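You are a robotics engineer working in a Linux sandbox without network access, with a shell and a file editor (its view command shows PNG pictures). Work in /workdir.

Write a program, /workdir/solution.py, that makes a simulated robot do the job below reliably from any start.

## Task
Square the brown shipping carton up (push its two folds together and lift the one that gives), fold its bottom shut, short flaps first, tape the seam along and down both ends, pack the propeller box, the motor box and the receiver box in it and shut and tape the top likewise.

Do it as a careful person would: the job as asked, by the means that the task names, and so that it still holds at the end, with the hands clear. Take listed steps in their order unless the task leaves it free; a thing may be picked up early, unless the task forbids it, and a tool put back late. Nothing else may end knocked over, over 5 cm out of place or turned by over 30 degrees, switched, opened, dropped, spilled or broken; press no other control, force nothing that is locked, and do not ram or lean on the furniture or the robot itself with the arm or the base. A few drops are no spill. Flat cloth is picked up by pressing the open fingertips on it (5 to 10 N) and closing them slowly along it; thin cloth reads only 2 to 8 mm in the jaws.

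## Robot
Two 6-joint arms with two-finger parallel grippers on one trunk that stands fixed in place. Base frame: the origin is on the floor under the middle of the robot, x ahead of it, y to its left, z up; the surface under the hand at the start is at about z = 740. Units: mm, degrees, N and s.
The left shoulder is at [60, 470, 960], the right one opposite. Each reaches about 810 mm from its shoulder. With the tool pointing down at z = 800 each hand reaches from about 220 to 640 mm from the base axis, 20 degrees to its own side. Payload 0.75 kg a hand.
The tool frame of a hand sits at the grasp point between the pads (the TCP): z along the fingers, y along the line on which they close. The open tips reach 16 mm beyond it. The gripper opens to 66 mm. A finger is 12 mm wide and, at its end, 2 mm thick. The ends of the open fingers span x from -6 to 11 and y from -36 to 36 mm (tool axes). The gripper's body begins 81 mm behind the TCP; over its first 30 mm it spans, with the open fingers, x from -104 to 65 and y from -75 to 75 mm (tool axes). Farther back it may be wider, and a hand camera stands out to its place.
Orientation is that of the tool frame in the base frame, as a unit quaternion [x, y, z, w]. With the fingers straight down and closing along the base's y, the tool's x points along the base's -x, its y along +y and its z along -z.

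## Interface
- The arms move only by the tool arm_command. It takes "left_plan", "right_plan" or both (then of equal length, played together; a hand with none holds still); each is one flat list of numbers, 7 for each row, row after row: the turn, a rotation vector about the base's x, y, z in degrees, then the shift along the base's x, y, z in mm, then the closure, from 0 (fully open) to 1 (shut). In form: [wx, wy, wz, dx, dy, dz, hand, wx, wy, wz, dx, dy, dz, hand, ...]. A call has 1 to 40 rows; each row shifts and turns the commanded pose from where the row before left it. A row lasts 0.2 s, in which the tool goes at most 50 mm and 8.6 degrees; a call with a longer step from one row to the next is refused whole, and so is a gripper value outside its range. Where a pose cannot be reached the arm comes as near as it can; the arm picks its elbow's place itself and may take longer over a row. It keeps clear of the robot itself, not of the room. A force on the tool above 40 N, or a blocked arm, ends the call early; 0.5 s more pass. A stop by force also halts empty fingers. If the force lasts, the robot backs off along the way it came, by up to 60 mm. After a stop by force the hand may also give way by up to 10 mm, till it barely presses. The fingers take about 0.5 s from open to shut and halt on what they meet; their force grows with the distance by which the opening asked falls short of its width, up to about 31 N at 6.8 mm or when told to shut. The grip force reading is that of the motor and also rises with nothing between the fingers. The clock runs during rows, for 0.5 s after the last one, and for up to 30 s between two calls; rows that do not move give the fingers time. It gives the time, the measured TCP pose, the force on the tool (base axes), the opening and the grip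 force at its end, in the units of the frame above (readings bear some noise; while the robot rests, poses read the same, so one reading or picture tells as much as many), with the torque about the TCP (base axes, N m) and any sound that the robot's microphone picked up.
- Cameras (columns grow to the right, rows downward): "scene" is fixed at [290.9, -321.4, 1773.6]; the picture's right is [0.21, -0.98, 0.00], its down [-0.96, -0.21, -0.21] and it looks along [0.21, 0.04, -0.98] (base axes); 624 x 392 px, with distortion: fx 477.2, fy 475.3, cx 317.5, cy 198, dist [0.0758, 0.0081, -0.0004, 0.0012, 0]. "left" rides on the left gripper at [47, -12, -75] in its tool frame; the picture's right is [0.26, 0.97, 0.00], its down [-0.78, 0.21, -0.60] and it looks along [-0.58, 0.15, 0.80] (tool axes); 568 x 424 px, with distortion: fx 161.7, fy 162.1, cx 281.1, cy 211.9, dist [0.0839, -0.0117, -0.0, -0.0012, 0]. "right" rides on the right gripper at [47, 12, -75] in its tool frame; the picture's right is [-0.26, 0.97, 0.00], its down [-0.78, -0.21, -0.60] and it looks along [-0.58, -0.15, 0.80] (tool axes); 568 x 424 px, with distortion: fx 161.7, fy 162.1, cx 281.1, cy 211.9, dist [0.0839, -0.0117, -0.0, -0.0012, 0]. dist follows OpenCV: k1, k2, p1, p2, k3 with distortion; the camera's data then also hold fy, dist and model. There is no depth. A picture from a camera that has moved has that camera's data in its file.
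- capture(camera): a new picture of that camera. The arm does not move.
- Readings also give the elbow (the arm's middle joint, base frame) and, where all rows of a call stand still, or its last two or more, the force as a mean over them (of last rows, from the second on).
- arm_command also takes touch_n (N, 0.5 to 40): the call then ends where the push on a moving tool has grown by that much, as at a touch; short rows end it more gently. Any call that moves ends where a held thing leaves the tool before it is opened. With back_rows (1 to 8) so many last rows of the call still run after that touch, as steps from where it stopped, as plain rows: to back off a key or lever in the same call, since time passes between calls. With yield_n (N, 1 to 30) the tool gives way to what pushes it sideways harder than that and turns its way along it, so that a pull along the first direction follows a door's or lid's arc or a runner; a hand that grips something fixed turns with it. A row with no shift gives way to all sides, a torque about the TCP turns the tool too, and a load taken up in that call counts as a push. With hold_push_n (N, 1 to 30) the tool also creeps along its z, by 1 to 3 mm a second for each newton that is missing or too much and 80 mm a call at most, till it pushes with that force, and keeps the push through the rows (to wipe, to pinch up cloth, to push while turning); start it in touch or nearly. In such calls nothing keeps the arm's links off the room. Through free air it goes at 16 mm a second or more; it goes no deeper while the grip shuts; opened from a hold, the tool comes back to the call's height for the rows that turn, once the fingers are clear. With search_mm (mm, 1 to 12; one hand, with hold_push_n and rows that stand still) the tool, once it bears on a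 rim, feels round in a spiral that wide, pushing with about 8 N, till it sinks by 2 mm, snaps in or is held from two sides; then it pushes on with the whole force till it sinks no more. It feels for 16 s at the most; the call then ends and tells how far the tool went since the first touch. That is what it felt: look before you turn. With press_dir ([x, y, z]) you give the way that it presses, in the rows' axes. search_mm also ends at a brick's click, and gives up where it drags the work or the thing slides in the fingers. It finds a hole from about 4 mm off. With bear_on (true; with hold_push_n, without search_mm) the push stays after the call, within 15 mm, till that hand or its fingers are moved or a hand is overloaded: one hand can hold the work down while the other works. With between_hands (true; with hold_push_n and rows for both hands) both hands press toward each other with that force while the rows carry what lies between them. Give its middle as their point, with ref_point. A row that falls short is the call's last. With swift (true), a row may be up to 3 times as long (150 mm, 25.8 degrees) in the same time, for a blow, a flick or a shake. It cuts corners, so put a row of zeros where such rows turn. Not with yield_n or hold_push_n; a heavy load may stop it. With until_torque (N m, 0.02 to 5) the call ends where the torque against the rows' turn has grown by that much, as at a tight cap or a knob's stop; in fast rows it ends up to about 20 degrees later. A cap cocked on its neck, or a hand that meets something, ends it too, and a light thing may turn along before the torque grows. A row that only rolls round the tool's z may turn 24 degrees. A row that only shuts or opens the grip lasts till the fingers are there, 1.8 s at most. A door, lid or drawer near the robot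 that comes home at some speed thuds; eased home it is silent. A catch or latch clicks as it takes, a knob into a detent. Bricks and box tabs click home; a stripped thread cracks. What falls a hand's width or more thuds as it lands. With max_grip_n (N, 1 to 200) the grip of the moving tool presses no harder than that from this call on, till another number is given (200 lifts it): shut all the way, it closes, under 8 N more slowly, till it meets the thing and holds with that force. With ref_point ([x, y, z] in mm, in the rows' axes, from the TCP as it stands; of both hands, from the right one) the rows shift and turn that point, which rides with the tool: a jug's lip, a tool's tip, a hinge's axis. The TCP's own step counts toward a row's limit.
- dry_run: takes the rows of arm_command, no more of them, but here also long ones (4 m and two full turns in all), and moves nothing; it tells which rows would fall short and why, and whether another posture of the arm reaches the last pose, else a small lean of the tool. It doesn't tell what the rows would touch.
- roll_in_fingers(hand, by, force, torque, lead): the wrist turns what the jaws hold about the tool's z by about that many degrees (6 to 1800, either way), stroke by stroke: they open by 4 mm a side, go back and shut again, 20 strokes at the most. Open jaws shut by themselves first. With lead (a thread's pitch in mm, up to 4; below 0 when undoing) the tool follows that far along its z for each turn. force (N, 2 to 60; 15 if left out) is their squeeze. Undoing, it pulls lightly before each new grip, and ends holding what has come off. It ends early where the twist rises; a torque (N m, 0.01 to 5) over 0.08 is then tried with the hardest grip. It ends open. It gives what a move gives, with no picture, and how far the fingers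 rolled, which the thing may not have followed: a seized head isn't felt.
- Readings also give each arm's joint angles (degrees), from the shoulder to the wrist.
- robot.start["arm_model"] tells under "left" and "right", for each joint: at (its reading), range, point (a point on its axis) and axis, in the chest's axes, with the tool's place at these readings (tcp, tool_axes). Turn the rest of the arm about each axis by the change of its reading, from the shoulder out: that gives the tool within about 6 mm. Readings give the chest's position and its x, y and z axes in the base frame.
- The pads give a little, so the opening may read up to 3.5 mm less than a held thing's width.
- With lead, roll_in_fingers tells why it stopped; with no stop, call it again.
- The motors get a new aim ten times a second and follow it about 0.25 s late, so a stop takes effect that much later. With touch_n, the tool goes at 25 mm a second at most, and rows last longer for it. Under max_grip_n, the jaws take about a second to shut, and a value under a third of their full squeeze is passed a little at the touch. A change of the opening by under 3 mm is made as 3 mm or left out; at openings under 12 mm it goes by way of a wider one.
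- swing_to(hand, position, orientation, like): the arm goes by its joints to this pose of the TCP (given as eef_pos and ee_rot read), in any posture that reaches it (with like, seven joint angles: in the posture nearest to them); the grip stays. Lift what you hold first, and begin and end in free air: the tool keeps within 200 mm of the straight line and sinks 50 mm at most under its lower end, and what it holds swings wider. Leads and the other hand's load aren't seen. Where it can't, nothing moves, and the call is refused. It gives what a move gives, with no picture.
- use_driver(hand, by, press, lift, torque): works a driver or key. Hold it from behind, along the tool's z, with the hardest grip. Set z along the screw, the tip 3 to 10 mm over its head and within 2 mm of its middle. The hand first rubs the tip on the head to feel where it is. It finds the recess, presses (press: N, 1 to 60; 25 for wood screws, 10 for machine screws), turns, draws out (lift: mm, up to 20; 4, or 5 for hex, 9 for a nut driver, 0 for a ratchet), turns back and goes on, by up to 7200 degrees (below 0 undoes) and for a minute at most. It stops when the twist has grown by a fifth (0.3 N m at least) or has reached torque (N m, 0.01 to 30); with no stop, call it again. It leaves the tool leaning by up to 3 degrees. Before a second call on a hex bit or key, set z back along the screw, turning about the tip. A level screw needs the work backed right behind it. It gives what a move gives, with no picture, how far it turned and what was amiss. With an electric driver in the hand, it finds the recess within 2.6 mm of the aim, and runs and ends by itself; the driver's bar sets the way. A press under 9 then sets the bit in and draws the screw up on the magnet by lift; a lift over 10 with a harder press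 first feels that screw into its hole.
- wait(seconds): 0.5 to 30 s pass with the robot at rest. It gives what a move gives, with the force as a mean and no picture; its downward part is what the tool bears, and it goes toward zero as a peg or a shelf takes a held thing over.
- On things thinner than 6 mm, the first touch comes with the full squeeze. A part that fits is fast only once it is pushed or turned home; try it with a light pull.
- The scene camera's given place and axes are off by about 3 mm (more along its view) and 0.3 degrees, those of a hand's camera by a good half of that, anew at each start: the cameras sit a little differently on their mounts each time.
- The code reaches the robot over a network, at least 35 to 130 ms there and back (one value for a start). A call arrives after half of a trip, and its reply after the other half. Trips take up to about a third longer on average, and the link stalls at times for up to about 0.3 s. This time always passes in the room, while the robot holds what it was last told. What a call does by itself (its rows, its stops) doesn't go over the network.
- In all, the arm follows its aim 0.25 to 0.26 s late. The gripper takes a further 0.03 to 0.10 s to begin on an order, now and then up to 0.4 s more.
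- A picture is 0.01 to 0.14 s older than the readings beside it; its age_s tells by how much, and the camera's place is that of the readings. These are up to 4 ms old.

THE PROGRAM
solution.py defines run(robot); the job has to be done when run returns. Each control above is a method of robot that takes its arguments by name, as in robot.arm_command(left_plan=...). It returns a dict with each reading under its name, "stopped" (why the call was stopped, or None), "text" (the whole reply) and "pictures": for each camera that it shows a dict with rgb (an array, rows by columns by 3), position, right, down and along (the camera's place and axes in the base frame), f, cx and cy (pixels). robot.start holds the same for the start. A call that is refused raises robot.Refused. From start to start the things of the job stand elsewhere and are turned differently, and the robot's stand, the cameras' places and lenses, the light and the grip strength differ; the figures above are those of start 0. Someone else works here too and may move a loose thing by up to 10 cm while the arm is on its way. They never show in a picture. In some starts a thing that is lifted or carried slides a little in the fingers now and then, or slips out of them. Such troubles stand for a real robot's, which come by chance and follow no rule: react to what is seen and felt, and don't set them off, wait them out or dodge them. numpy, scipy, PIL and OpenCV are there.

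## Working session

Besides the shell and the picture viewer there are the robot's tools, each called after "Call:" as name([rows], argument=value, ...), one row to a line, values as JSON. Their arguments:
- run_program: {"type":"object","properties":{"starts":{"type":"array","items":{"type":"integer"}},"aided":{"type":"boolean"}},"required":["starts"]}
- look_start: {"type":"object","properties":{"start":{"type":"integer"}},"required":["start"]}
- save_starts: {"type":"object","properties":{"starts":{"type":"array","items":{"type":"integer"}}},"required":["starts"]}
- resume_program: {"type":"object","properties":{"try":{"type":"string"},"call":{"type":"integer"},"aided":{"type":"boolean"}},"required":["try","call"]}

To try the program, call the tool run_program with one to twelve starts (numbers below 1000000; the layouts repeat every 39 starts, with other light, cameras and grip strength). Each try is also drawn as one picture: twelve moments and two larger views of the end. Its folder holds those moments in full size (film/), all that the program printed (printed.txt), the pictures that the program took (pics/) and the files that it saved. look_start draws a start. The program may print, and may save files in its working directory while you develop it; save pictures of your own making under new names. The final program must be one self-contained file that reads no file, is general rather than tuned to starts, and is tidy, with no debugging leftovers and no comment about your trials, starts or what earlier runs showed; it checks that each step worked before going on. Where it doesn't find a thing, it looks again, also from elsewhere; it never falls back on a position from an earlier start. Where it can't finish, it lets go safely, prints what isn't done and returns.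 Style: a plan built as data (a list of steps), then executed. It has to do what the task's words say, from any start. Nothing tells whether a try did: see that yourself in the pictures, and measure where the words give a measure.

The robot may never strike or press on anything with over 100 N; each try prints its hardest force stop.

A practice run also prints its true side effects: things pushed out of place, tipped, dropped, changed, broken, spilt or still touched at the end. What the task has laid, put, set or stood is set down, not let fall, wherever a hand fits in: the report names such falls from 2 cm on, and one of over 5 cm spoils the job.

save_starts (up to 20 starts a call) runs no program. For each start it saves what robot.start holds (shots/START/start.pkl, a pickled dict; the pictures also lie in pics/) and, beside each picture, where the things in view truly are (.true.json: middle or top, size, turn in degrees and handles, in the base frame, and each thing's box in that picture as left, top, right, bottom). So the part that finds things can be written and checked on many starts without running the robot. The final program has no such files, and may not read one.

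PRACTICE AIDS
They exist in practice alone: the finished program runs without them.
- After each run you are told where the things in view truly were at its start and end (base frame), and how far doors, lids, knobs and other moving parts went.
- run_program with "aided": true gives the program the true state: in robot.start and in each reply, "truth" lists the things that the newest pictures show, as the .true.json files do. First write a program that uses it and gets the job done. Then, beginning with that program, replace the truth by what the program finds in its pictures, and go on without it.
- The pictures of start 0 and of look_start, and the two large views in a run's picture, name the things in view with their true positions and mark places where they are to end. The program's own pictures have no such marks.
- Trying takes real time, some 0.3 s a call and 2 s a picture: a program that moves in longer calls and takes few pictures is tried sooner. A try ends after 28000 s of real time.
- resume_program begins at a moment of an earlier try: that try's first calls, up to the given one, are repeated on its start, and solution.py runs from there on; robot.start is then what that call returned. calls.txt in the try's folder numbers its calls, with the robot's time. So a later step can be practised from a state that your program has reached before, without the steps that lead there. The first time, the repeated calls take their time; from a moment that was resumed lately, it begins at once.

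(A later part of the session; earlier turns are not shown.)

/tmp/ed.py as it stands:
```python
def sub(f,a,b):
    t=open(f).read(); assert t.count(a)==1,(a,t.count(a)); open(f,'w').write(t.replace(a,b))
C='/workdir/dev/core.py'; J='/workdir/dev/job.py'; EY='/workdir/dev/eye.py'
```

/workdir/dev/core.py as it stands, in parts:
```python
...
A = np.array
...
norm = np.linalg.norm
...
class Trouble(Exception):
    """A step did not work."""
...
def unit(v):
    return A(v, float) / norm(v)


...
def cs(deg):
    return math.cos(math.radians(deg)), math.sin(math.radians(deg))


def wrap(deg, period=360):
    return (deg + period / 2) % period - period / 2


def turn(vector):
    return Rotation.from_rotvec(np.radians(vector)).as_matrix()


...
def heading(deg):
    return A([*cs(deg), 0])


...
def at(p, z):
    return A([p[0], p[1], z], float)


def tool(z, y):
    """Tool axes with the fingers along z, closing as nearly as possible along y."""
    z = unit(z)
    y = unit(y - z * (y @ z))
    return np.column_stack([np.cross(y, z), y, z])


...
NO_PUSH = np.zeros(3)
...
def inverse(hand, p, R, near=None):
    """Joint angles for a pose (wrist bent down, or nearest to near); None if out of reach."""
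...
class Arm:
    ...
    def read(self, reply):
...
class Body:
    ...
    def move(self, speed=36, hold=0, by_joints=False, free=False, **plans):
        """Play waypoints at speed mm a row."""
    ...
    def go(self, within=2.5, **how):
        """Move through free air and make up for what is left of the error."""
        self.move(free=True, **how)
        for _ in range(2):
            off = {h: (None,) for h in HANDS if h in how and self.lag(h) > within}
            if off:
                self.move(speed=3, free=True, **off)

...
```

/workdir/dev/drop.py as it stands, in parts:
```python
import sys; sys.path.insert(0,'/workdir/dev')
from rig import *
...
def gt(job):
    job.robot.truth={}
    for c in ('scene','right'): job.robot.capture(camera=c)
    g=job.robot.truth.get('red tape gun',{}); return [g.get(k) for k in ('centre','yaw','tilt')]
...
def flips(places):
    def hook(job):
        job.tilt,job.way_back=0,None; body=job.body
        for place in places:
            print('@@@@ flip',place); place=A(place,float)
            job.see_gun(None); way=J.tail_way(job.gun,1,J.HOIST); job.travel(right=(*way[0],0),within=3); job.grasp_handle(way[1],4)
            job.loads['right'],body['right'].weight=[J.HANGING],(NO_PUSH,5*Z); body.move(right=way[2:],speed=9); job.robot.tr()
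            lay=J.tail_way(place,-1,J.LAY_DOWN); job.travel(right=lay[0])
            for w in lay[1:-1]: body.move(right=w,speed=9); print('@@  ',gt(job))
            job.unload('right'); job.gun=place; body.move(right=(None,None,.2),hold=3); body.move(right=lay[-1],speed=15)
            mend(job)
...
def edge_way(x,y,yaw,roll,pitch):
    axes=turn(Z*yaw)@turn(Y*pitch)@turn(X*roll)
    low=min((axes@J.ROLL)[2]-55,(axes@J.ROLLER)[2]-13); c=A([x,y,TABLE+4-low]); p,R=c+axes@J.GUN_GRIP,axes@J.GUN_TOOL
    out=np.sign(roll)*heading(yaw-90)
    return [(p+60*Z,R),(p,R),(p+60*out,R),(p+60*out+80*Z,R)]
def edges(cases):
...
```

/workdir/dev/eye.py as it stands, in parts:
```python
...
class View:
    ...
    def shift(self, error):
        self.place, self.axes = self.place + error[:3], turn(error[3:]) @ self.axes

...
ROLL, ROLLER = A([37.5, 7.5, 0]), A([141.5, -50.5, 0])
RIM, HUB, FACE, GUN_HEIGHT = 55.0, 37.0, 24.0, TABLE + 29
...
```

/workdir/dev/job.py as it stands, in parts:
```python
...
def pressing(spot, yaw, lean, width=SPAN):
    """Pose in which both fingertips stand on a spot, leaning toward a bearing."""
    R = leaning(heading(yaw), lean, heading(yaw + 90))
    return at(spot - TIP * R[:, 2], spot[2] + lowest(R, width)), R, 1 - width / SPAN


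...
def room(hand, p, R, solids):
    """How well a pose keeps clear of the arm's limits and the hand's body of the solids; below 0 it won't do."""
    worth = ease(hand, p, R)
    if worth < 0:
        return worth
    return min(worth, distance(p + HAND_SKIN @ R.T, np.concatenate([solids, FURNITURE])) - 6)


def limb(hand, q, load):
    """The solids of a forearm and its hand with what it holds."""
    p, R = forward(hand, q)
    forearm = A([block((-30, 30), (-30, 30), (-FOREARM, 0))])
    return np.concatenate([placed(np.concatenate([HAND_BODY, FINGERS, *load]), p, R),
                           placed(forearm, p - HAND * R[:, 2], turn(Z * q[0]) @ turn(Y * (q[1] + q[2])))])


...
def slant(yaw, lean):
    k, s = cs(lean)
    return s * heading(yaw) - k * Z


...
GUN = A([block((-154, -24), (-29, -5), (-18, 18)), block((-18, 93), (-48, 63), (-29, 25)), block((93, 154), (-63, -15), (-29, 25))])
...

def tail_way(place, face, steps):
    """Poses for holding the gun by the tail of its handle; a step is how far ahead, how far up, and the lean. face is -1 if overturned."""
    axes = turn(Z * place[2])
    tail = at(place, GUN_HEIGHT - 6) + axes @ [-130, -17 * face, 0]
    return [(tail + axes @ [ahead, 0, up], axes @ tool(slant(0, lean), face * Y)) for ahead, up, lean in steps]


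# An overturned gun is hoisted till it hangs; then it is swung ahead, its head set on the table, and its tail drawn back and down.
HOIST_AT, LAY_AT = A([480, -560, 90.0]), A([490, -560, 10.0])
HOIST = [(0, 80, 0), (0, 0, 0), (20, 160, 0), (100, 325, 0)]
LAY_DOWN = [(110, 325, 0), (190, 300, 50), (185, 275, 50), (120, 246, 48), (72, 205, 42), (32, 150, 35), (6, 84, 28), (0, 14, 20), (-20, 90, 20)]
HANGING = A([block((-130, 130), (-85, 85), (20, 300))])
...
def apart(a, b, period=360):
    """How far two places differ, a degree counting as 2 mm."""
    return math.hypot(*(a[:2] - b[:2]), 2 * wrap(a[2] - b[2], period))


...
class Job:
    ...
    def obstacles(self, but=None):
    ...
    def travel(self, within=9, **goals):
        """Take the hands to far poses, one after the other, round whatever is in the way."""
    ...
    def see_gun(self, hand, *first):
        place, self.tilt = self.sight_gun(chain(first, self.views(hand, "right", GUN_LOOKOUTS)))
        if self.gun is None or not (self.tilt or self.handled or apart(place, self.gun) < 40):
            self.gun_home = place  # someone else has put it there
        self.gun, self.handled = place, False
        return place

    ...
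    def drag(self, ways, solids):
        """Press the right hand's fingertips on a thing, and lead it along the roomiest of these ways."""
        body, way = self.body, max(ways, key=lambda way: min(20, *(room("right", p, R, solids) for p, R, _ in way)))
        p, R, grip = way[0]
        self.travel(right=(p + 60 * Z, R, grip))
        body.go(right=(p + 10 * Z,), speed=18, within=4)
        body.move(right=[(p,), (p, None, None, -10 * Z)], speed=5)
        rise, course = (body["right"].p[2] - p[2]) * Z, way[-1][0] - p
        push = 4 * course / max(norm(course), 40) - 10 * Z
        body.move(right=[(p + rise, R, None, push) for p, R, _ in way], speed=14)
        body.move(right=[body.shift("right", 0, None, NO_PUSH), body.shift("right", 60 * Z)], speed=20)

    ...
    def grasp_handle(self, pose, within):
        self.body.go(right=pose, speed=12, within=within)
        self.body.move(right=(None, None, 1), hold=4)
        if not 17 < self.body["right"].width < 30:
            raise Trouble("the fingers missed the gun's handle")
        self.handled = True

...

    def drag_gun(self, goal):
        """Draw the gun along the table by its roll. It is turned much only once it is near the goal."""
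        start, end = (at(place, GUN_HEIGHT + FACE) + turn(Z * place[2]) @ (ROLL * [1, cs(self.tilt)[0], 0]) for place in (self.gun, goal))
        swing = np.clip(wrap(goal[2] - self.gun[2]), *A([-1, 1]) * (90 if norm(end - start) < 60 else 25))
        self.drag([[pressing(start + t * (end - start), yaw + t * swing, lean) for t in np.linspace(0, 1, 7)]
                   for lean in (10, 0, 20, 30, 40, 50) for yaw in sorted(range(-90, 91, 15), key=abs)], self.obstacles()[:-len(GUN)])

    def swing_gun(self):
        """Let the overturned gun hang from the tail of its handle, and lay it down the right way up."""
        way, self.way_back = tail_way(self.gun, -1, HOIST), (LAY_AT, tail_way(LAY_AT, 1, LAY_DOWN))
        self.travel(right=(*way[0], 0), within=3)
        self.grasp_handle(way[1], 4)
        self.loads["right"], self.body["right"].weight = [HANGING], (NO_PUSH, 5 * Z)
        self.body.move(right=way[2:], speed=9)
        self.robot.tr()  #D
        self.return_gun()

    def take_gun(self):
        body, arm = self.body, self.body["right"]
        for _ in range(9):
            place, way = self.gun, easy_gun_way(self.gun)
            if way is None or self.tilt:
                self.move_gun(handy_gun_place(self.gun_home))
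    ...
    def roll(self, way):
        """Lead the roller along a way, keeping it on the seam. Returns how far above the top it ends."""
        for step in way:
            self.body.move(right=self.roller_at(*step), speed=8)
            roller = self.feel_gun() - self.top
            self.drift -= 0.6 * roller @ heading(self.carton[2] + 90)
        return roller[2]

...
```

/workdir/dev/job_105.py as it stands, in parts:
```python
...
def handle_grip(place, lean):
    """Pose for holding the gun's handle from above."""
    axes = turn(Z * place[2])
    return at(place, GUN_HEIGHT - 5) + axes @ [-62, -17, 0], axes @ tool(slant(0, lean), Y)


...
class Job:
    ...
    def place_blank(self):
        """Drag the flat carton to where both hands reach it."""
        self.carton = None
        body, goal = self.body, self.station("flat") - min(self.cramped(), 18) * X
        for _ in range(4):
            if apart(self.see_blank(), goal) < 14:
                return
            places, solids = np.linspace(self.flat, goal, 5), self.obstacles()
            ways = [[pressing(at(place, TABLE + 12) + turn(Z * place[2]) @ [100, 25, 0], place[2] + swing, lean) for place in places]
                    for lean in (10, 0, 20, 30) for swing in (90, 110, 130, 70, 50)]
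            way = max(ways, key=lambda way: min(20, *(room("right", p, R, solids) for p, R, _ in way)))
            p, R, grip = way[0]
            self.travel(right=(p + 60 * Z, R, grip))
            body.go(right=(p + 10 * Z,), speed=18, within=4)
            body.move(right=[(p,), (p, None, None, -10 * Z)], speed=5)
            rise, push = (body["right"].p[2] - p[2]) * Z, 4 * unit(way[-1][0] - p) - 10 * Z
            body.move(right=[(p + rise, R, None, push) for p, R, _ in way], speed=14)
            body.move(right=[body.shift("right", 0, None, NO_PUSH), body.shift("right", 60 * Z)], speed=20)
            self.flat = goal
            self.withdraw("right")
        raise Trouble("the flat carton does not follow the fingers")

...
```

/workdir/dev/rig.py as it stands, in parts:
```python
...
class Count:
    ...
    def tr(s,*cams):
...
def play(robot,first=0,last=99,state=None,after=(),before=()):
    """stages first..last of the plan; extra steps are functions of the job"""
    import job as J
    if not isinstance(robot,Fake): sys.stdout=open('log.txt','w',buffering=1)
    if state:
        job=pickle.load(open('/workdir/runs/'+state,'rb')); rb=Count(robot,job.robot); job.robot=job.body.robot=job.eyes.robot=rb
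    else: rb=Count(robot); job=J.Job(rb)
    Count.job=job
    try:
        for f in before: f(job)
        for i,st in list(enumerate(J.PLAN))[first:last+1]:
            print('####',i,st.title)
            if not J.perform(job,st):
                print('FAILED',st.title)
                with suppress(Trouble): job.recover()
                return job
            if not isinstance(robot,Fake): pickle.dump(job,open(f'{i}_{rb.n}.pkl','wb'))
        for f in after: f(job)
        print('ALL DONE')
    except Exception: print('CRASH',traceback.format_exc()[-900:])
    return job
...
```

View /workdir/v/a.png

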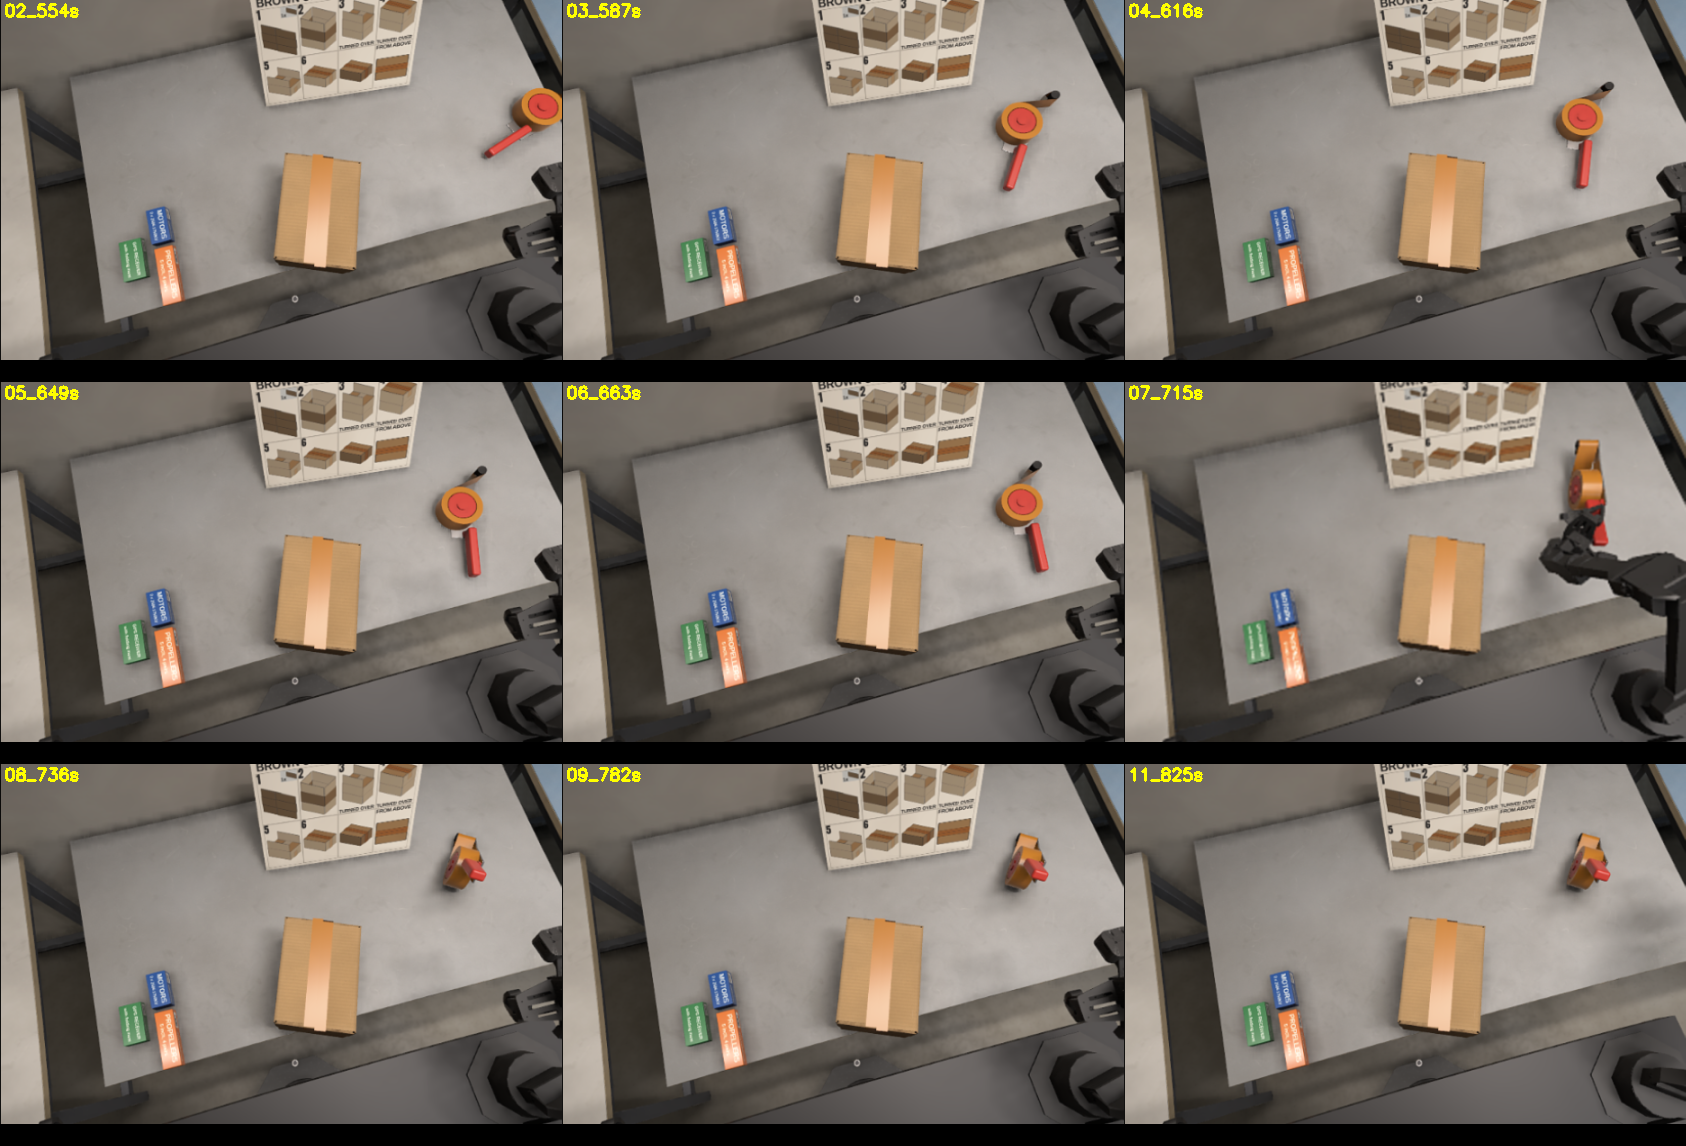

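```bash
cd /workdir; cat > /tmp/e4.py <<'EOF'
exec(open('/tmp/ed.py').read())
t=open(J).read()
def cut(a,b,new):
    global t
    i=t.index(a); j=t.index(b,i); t=t[:i]+new+t[j:]
cut('def tail_way(place, face, steps):','# An overturned gun','''def handle_grip(place, face, along, ahead, up, lean, jaws=1):
    """Pose for holding the gun's handle from above, moved ahead and up from there; face is -1 if the gun is overturned."""
    axes = turn(Z * place[2])
    return at(place, GUN_HEIGHT - 5) + axes @ [along + ahead, -17 * face, up], axes @ tool(slant(0, lean), jaws * face * Y)


''')
t=t.replace('''# An overturned gun is hoisted till it hangs; then it is swung ahead, its head set on the table, and its tail drawn back and down.
HOIST_AT, LAY_AT = A([480, -560, 90.0]), A([490, -560, 10.0])''','''# An overturned gun is hoisted by its tail till it hangs; then it is swung ahead, its head set on the table, and its tail
# drawn back and down. Each step tells how far ahead the hand is, how far up, and its lean.
TAIL, HOIST_AT, LAY_AT = -130, A([480, -560, 90.0]), A([490, -560, 10.0])''')
t=t.replace('''def limb(hand, q, load):''','''def roomiest(ways, solids):
    """Of these ways for the right hand, the first that has ample room, or else the one with the most; and its room."""
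    rooms = [min(20, *(room("right", p, R, solids) for p, R, *_ in way)) for way in ways]
    return ways[np.argmax(rooms)], max(rooms)


def limb(hand, q, load):''')
t=t.replace('''        body, way = self.body, max(ways, key=lambda way: min(20, *(room("right", p, R, solids) for p, R, _ in way)))
''','''        body, (way, _) = self.body, roomiest(ways, solids)
''').replace('''        rise, course = (body["right"].p[2] - p[2]) * Z, way[-1][0] - p
        push = 4 * course / max(norm(course), 40) - 10 * Z
''','''        rise, push = (body["right"].p[2] - p[2]) * Z, 4 * unit(way[-1][0] - p) - 10 * Z
''')
cut('''    def drag_gun(self, goal):''','''        self.travel(right=(*way[0], 0), within=3)
        self.grasp_handle(way[1], 4)''','''    def drag_gun(self, goal):
        """Lead the gun along the table by its handle, a quarter turn at most. Where that is out of reach, draw it nearer by its roll."""
        body, place, face, solids = self.body, self.gun, cs(self.tilt)[0], self.obstacles()[:-len(GUN)]
        goal = A([*goal[:2], place[2] + np.clip(wrap(goal[2] - place[2]), -90, 90)])
        way, free = roomiest([[handle_grip(step, face, -62, 0, 0, lean, jaws) for step in np.linspace(place, goal, 7)]
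                              for lean in (0, 10, 20, 30, -15, -30) for jaws in (1, -1)], solids)
        print('    drag gun', place, goal, free)  #D
        if free < 0:
            spots = np.linspace(at(place, 0), at(HOIST_AT, 0), 5) + turn(Z * place[2]) @ (ROLL * [1, face, 0]) + (GUN_HEIGHT + FACE) * Z
            self.drag([[pressing(spot, yaw, lean) for spot in spots] for lean in range(0, 55, 10) for yaw in (0, -30, 30, -60, 60)], solids)
            return
        self.travel(right=(way[0][0] + 80 * Z, way[0][1], 0), within=3)
        self.grasp_handle(way[0], 4)
        body.move(right=way[1:], speed=8)
        body.move(right=(None, None, 0), hold=3)
        body.move(right=body.shift("right", 80 * Z), speed=15)

    def swing_gun(self):
        """Let the overturned gun hang from the tail of its handle, and lay it down the right way up."""
        way = [handle_grip(self.gun, -1, TAIL, *step) for step in HOIST]
        self.way_back = LAY_AT, [handle_grip(LAY_AT, 1, TAIL, *step) for step in LAY_DOWN]
''')
open(J,'w').write(t)
D='/workdir/dev/drop.py'
sub(D,"(p+60*out,R),(p+60*out+80*Z,R)]","(p+80*out-40*heading(yaw),R),(p+80*out-40*heading(yaw)+100*Z,R)]")
sub(D,"way=J.tail_way(job.gun,1,J.HOIST)","way=[J.handle_grip(job.gun+0,1,-120,a,u+6,l) for a,u,l in J.HOIST]")
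sub(D,"lay=J.tail_way(place,-1,J.LAY_DOWN)","lay=[J.handle_grip(place,-1,-130,a,u+4,l) for a,u,l in J.LAY_DOWN]")
sub(D,"body.move(right=w,speed=9); print('@@  ',gt(job))","body.move(right=w,speed=9)")
EOF
python3 /tmp/e4.py; cat > /tmp/t3.py <<'EOF'
import sys; sys.path.insert(0,'/workdir/dev')
from drop import *
for c in ((560,-560,-20,-90,2),(520,-560,20,90,12),(560,-540,-30,-90,0)):
    print(c)
    for p,R in edge_way(*c): q=inverse('right',p,R); print('  ',p.round(),None if q is None else q.round(),round(J.room('right',p,R,J.FURNITURE)))
EOF
python3 /tmp/t3.py; sed -n '/def grasp_handle/,/def feel_gun/p' dev/job.py
```

```text
(560, -560, -20, -90, 2)
   [ 509. -548.  888.] [  15.   37.  116. -103.   82. -117.] 33
   [ 509. -548.  828.] [  15.   48.  113. -103.   84. -110.] 5
   [ 499. -459.  828.] [  29.   50.  107.  -91.   88. -115.] 5
   [ 499. -459.  928.] [  29.   33.  112.  -90.   88. -126.] 37
(520, -560, 20, 90, 12)
   [ 466. -573.  889.] [-42.  38. 105.  75.  90. 134.] 32
   [ 466. -573.  829.] [-42.  47. 102.  75.  88. 128.] 16
   [ 455. -662.  829.] [-51.  54.  86.  68.  96. 135.] 16
   [ 455. -662.  929.] [-51.  40.  89.  69. 100. 145.] 26
(560, -540, -30, -90, 0)
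   [ 511. -519.  884.] [  20.   43.  105.  -90.   90. -122.] 27
   [ 511. -519.  824.] [  20.   53.  101.  -90.   90. -116.] 0
   [ 516. -429.  824.] [  30.   57.   89.  -81.   96. -123.] 0
   [ 516. -429.  924.] [  30.   42.   95.  -82.   97. -133.] 28
    def grasp_handle(self, pose, within):
        self.body.go(right=pose, speed=12, within=within)
        self.body.move(right=(None, None, 1), hold=4)
        if not 17 < self.body["right"].width < 30:
            raise Trouble("the fingers missed the gun's handle")
        self.handled = True

    def move_gun(self, goal):
        """Take the next step toward having the gun lie at the goal."""
        self.handled = True
        if abs(self.tilt) == 90:
            self.tip_gun()
        elif self.tilt and apart(self.gun, HOIST_AT) < 60:
            self.swing_gun()
        else:
            self.drag_gun(HOIST_AT if self.tilt else goal)

    def tip_gun(self):
        """Tip the gun from its edge over onto its plate."""
        body, toward = self.body, heading(self.gun[2] + self.tilt)
        p, R, grip = reaching("right", at(self.gun, TABLE + 92) + 30 * heading(self.gun[2]), width=0)
        self.travel(right=(p - 60 * toward + 80 * Z, R, grip))
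        body.go(right=(p - 60 * toward,), speed=15, within=4)
        body.move(right=[(p + 15 * toward,), (p + 80 * Z, R, 0)], speed=7)

    def drag_gun(self, goal):
        """Lead the gun along the table by its handle, a quarter turn at most. Where that is out of reach, draw it nearer by its roll."""
        body, place, face, solids = self.body, self.gun, cs(self.tilt)[0], self.obstacles()[:-len(GUN)]
        goal = A([*goal[:2], place[2] + np.clip(wrap(goal[2] - place[2]), -90, 90)])
        way, free = roomiest([[handle_grip(step, face, -62, 0, 0, lean, jaws) for step in np.linspace(place, goal, 7)]
                              for lean in (0, 10, 20, 30, -15, -30) for jaws in (1, -1)], solids)
        print('    drag gun', place, goal, free)  #D
        if free < 0:
            spots = np.linspace(at(place, 0), at(HOIST_AT, 0), 5) + turn(Z * place[2]) @ (ROLL * [1, face, 0]) + (GUN_HEIGHT + FACE) * Z
            self.drag([[pressing(spot, yaw, lean) for spot in spots] for lean in range(0, 55, 10) for yaw in (0, -30, 30, -60, 60)], solids)
            return
        self.travel(right=(way[0][0] + 80 * Z, way[0][1], 0), within=3)
        self.grasp_handle(way[0], 4)
        body.move(right=way[1:], speed=8)
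        body.move(right=(None, None, 0), hold=3)
        body.move(right=body.shift("right", 80 * Z), speed=15)

    def swing_gun(self):
        """Let the overturned gun hang from the tail of its handle, and lay it down the right way up."""
        way = [handle_grip(self.gun, -1, TAIL, *step) for step in HOIST]
        self.way_back = LAY_AT, [handle_grip(LAY_AT, 1, TAIL, *step) for step in LAY_DOWN]
        self.travel(right=(*way[0], 0), within=3)
        self.grasp_handle(way[1], 4)
        self.loads["right"], self.body["right"].weight = [HANGING], (NO_PUSH, 5 * Z)
        self.body.move(right=way[2:], speed=9)
        self.robot.tr()  #D
        self.return_gun()

    def take_gun(self):
        body, arm = self.body, self.body["right"]
        for _ in range(9):
            place, way = self.gun, easy_gun_way(self.gun)
            if way is None or self.tilt:
                self.move_gun(handy_gun_place(self.gun_home))
                self.see_gun(None)
                continue
            self.travel(right=(*way[0], 0), within=5)
            if apart(place, self.see_gun("right")) < 20 and easy_gun_way(self.gun):
                break
        else:
            raise Trouble("the right hand finds no grip on the tape gun")
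        way = easy_gun_way(self.gun)
        home = self.gun_home if easy_gun_way(self.gun_home) else self.gun
        self.way_back = home, easy_gun_way(home)[::-1]
        self.travel(right=(*way[0], 0), within=2.5)
        self.grasp_handle(way[1], 2.5)
        arm.weight, arm.point = (-GUN_TOOL.T @ GUN_GRIP, 6 * Z), GUN_TOOL.T @ (ROLLER - GUN_GRIP)
        self.loads["right"], self.slip = [placed(GUN, -GUN_TOOL.T @ GUN_GRIP, GUN_TOOL.T)], np.zeros(6)
        body.move(right=way[2:], speed=9)
        self.feel_gun()

    def feel_gun(self):
```

```bash
cd /workdir; cat > /tmp/e5.py <<'EOF'
exec(open('/tmp/ed.py').read())
sub(J,'''    def move_gun(self, goal):
        """Take the next step toward having the gun lie at the goal."""
        self.handled = True
''','''    def fetch_handle(self, p, R):
        """Come down on the gun's handle from above and grip it, provided that the gun has stayed where it was."""
        place = self.gun
        self.travel(right=(p + 80 * Z, R, 0), within=5)
        if apart(place, self.see_gun("right")) > 25:
            raise Trouble("the tape gun has been moved")
        self.travel(right=(p + 80 * Z, R, 0), within=3)
        self.grasp_handle((p, R), 4)

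    def move_gun(self, goal):
        """Take the next step toward having the gun lie at the goal."""
''')
sub(J,'''        body.go(right=(p - 60 * toward,), speed=15, within=4)
''','''        body.go(right=(p - 60 * toward,), speed=15, within=4)
        self.handled = True
''')
sub(J,'''            self.drag([[pressing(spot, yaw, lean) for spot''','''            self.handled = True
            self.drag([[pressing(spot, yaw, lean) for spot''')
sub(J,'''        self.travel(right=(way[0][0] + 80 * Z, way[0][1], 0), within=3)
        self.grasp_handle(way[0], 4)
''','''        self.fetch_handle(*way[0])
''')
sub(J,'''        self.travel(right=(*way[0], 0), within=3)
        self.grasp_handle(way[1], 4)
        self.loads["right"], self.body["right"].weight = [HANGING], (NO_PUSH, 5 * Z)
        self.body.move(right=way[2:], speed=9)
''','''        self.fetch_handle(*way[0])
        self.loads["right"], self.body["right"].weight = [HANGING], (NO_PUSH, 5 * Z)
        self.body.move(right=way[1:], speed=9)
''')
sub(J,'HOIST = [(0, 80, 0), (0, 0, 0),','HOIST = [(0, 0, 0),')
D='/workdir/dev/drop.py'
sub(D,"job.travel(right=(*way[0],0),within=3); job.grasp_handle(way[1],4)","job.fetch_handle(*way[0])")
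sub(D,"body.move(right=way[2:],speed=9); job.robot.tr()","body.move(right=way[1:],speed=9); job.robot.tr()")
EOF
python3 /tmp/e5.py; cat > solution.py <<'EOF'
import sys; sys.path.insert(0,'/workdir/dev')
from drop import *
import glob,os
def run(robot): play(robot,99,0,state=os.path.relpath(glob.glob('/workdir/runs/100_start55/7_*.pkl')[0],'/workdir/runs'),before=[edges([(520,-560,20,90,12),(560,-560,-20,-90,2),(560,-600,-15,90,12),(560,-540,-30,-85,2)]),flips([(470,-560,-50),(440,-600,80)])])
EOF
```

```text
(no output)
```

Call:
resume_program(try="100_start55", call=299, aided=true)

```text
start 55: the program ran to its end; ended at 1350 s after 378 calls; force stops 0; side effects: none; picture: runs/109_start55/film.png
truly, at the start (base frame, mm): propeller box middle [420.0, 71.0, 757.0], turned 91.0 degrees; brown shipping carton inside top [401.0, -143.0, 828.0], turned -95.0 degrees; motor box middle [560.0, 254.0, 760.0], turned 120.0 degrees; receiver box middle [617.0, 50.0, 755.0], turned 80.0 degrees; brown shipping carton left bottom flap middle [359.0, -104.0, 749.0], turned to 0.0 degrees (shut 90.0, open 0.0); brown shipping carton front bottom flap middle [352.0, -139.0, 742.0], turned to 0.0 degrees (shut 90.0, open 0.0); brown shipping carton left wall middle [448.0, -112.0, 749.0], turned to 2.0 degrees (shut 90.0, open 0.0); brown shipping carton back bottom flap middle [338.0, -308.0, 752.0], turned to 0.0 degrees (shut 90.0, open 0.0); brown shipping carton back wall middle [431.0, -316.0, 752.0], turned to 178.0 degrees (shut 90.0, open 0.0); brown shipping carton left top flap middle [538.0, -120.0, 749.0], turned to 0.0 degrees (shut 90.0, open 0.0); brown shipping carton front top flap middle [539.0, -155.0, 742.0], turned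 to 0.0 degrees (shut 90.0, open 0.0); brown shipping carton back top flap middle [525.0, -324.0, 752.0], turned to 0.0 degrees (shut 90.0, open 0.0)
truly, at the end (base frame, mm): brown shipping carton middle [430.0, -25.0, 876.0], turned 159.0 degrees; propeller box middle [363.0, 285.0, 757.0], turned 179.0 degrees; brown shipping carton inside top [399.0, -106.0, 921.0], turned 159.0 degrees; motor box middle [491.0, 286.0, 760.0], turned 180.0 degrees; receiver box middle [424.0, 364.0, 755.0], turned 179.0 degrees; brown shipping carton back wall middle [363.0, -185.0, 876.0], turned to 92.1 degrees (shut 90.0, open 0.0); brown shipping carton back bottom flap middle [378.0, -144.0, 927.0], turned to 90.1 degrees (shut 90.0, open 0.0); brown shipping carton back top flap middle [363.0, -184.0, 783.0], turned to 0.4 degrees (shut 90.0, open 0.0); brown shipping carton right bottom flap middle [322.0, -78.0, 921.0], turned to 93.6 degrees (shut 90.0, open 0.0); brown shipping carton left bottom flap middle [470.0, -131.0, 922.0], turned to 91.4 degrees (shut 90.0, open 0.0); brown shipping carton right wall middle [282.0, -61.0, 876.0], turned to 87.9 degrees (shut 90.0, open 0.0); red tape gun middle [518.0, -571.0, 769.0], turned 16.0 degrees; brown shipping carton front bottom flap middle [415.0, -65.0, 927.0], turned to 90.3 degrees (shut 90.0, open 0.0); brown shipping carton left wall middle [510.0, -148.0, 876.0], turned to 87.9 degrees (shut 90.0, open 0.0)
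truly, parts that move: brown shipping carton left bottom flap turns from 90 (shut) to 0 (open) degrees: 0 at the start, 0 to 91.4 on the way, 91.4 at the end; brown shipping carton front bottom flap turns from 90 (shut) to 0 (open) degrees: 0 at the start, 0 to 90.3 on the way, 90.3 at the end; brown shipping carton left wall turns from 90 (shut) to 0 (open) degrees: 2 at the start, 2 to 87.9 on the way, 87.9 at the end; brown shipping carton back bottom flap turns from 90 (shut) to 0 (open) degrees: 0 at the start, 0 to 90.1 on the way, 90.1 at the end; brown shipping carton back wall turns from 90 (shut) to 0 (open) degrees: 178 at the start, 92.1 to 178 on the way, 92.1 at the end; brown shipping carton left top flap turns from 90 (shut) to 0 (open) degrees: 0 at the start, -0.9 to 0 on the way, -0.9 at the end; brown shipping carton front top flap turns from 90 (shut) to 0 (open) degrees: 0 at the start, 0 to 1.2 on the way, 1.2 at the end; brown shipping carton back top flap turns from 90 (shut) to 0 (open) degrees: 0 at the start, 0 to 0.4 on the way, 0.4 at the end
```

```bash
cd /workdir; grep -E "^@@|side|drag gun|CRASH|Error|Trouble|stopped|^ALL" runs/109*/log.txt | cut -c1-160
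```

```text
@@@@ edge (520, -560, 20, 90, 12)
@@ fell [[512.0, -759.0, 824.0], -34.0, 130]
    drag gun [ 576. -664.  -60.] [ 480. -560.   30.] 20
    drag gun [ 476. -564.   24.] [ 480. -560.   90.] 20
    drag gun [ 484.6 -563.3   11. ] [ 527.6 -566.5   16.8] 20
@@ then [[518.0, -570.0, 769.0], 16.0, 0] [ 527.6 -566.5   16.8]
@@@@ edge (560, -560, -20, -90, 2)
@@ fell [[516.0, -527.0, 789.0], -30.0, 90]
    side 0.25 0.01 0.77
    side -0.38 0.83 0.12
    side 0.02 0.46 0.0
    side -0.61 0.8 0.15
    drag gun [ 461.1 -613.   -53. ] [ 527.6 -566.5   16.8] 20
@@ then [[517.0, -572.0, 769.0], 15.0, 0] [ 527.6 -566.5   16.8]
@@@@ edge (560, -600, -15, 90, 12)
@@ fell [[491.0, -680.0, 789.0], -108.0, 90]
    side -0.34 1.0 0.0
    side -0.64 1.0 0.0
    side -0.54 1.0 0.0
    side -0.54 1.0 0.0
    drag gun [ 385.6 -624.7 -121.4] [ 527.6 -566.5  -31.4] 20
    drag gun [ 525.3 -566.6  -31.7] [ 527.6 -566.5   16.8] 20
@@ then [[522.0, -572.0, 769.0], 14.0, 0] [ 527.6 -566.5   16.8]
@@@@ edge (560, -540, -30, -85, 2)
@@ fell [[524.0, -505.0, 789.0], -37.0, 90]
    side 0.2 0.06 0.82
    side -0.46 0.96 0.03
    side -0.09 1.0 0.0
    side -0.66 0.34 0.07
    drag gun [ 462.8 -588.   -56.8] [ 527.6 -566.5   16.8] 20
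@@ then [[519.0, -573.0, 769.0], 15.0, 0] [ 527.6 -566.5   16.8]
@@@@ flip (470, -560, -50)
@@ fell [[469.0, -562.0, 767.0], -50.0, 176]
    drag gun [ 480. -564.  -52.] [ 480. -560.   38.] 20
    drag gun [ 480. -568.   32.] [ 480. -560.   90.] 20
    drag gun [ 492.4 -563.7   11. ] [ 527.6 -566.5   16.8] 20
@@ then [[520.0, -570.0, 769.0], 15.0, 0] [ 527.6 -566.5   16.8]
@@@@ flip (440, -600, 80)
@@ fell [[431.0, -602.0, 767.0], 80.0, 176]
    drag gun [ 440. -604.   76.] [ 480. -560.   90.] 20
    drag gun [ 492.6 -563.7   11.1] [ 527.6 -566.5   16.8] 20
@@ then [[518.0, -571.0, 769.0], 16.0, 0] [ 527.6 -566.5   16.8]
ALL DONE
```

```bash
cd /workdir; cp dev/job.py dev/job_109.py; cp dev/eye.py dev/eye_109.py
```

```text
(no output)
```

```bash
cd /workdir; ls runs | head -24 | tr '\n' ' '; for r in 008 011 012; do d=$(ls -d runs/${r}_*|head -1); echo "=== $d"; cat $d/solution.py | head -60; cut -c1-220 $d/printed.txt | tail -25; done
```

```text
003_start3 004_start3 005_start3 006_start3 007_start3 008_start3 009_start3 010_start20 011_start20 012_start20 013_start25 014_start25 015_start25 016_start25 016_start3 017_start25 018_start25 019_start25 020_start25 021_start25 022_start25 023_start25 024_start25 025_start25 === runs/008_start3
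import sys; sys.path.insert(0,'/workdir/dev')
from lib import *
def run(robot):
    quiet(); b=Bot(robot)
    RL=frame([0.1,-0.3,-0.93],y=[1,0,0]); RR=frame([0.0,0.34,-0.94],y=[-1,0,0])
    b.move(left=([460,40,880],RL,0.9),right=([415,-415,880],RR,0.9),tag=None)
    b.move(left=([460,38,775],),right=([415,-415,775],),tag=None)
    b.touch('left',[0,0,-30]); b.touch('right',[0,0,-30]); 
    b.move(left=(b.p('left')+[0,0,2],),right=(b.p('right')+[0,0,2],),tag=None)
    b.move(left=(b.p('left')+[0,-12,0],),right=(b.p('right')+[0,6,0],),v=5); b.tr('scene','left','right')
    b.touch('right',[0,30,0],n=6,v=3); b.tr()
    b.by('right',[0,4,0],v=2); b.tr()
    b.by('right',[0,4,20],v=3); b.tr('scene','right')
    y0=b.truth['c']['centre'][1]-120 if 'c' in b.truth else -225
    for a in (20,35,50,70,90,100):
        c,s=math.cos(math.radians(a)),math.sin(math.radians(a))
        tip=A([425,y0-160*c,743+160*s]); R=rot(X,min(a,60)*0.7)@RR
        b.move(right=(tip-14*R[:,2],R),v=8,tag=str(a)); b.tr()
    b.move(right=(b.cmd['right'][0]+[0,-100,30],),v=20); b.tr()
    b.wait(3); b.tr()
=== runs/011_start20
import sys; sys.path.insert(0,'/workdir/dev')
from lib import *
def run(robot):
    quiet(); b=Bot(robot)
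    u=rz(-88)@X; n=np.cross(Z,u); c=A([369,26,0.])
    RL=frame(u*0.46-Z*0.88,x=[-1,0,0]); RR=frame(-u*0.46-Z*0.88,x=[-1,0,0])
    L=c-120*u+n*15; Rf=c+290*u+n*15
    b.move(left=(L-u*18+Z*880,RL,1),right=(Rf+u*18+Z*880,RR,1),tag=None)
    b.move(left=(L-u*18+Z*770,),right=(Rf+u*18+Z*770,),tag=None)
    b.move(left=(L-u*18+Z*742,),right=(Rf+u*18+Z*742,),v=6)
    zl=b.pose('left')[0][2]; zr=b.pose('right')[0][2]
    for dz in (8,11,5):
        b.move(left=(L-u*18+Z*(zl-3),),right=(Rf+u*22+Z*(zr+dz+3),),v=6,tag=None)
        b.move(left=(L-u*6+Z*(zl-3),),right=(Rf+u*8+Z*(zr+dz-2),),v=4); b.tr('scene','left','right')
        b.move(left=(b.p('left')+u*36-Z*5,),right=(b.p('right')-u*40,),v=4,hold=3); b.tr()
        b.by('right',[0,0,20],v=3); b.tr('scene','left','right')
        if b.truth['c left wall']['now']>4: break
        b.by('right',[0,0,-20],v=6,tag=None)
=== runs/012_start20
import sys; sys.path.insert(0,'/workdir/dev')
from lib import *
def run(robot):
    quiet(); b=Bot(robot)
    u=rz(-88)@X; n=np.cross(Z,u); c=A([369,26,0.])
    RL=frame(u*0.46-Z*0.88,x=[-1,0,0]); RR=frame(-u*0.1-Z*0.99,y=[-1,0,0])
    L=c-120*u+n*15; Rf=c+290*u+n*15
    b.move(left=(L-u*16+Z*880,RL,1),right=(Rf+u*22+Z*880,RR,1),tag=None)
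    b.move(left=(L-u*16+Z*770,),right=(Rf+u*22+Z*770,),tag=None)
    b.move(left=(L-u*16+Z*748,),right=(Rf+u*22+Z*744,),v=6)
    zl=b.pose('left')[0][2]; zr=b.pose('right')[0][2]
    b.move(right=(Rf+u*22+Z*(zr+6),),v=6); b.move(right=(Rf-u*2+Z*(zr+0),),v=4); b.tr('scene','left','right')
    for f in (10,20,30,30):
        b.move(right=(None,),hold=15,hold_push_n=f,press_dir=list(-u),bear_on=True,tag=None); b.show(str(f)); print(b.r['text'].split('chest')[0].split('right_elbow')[1]); b.tr()
    b.tr('left','right')
    b.move(right=(b.p('right')+Z*20,),v=2,hold_push_n=30,press_dir=list(-u),bear_on=True,tag=None); b.show(); b.tr()
```

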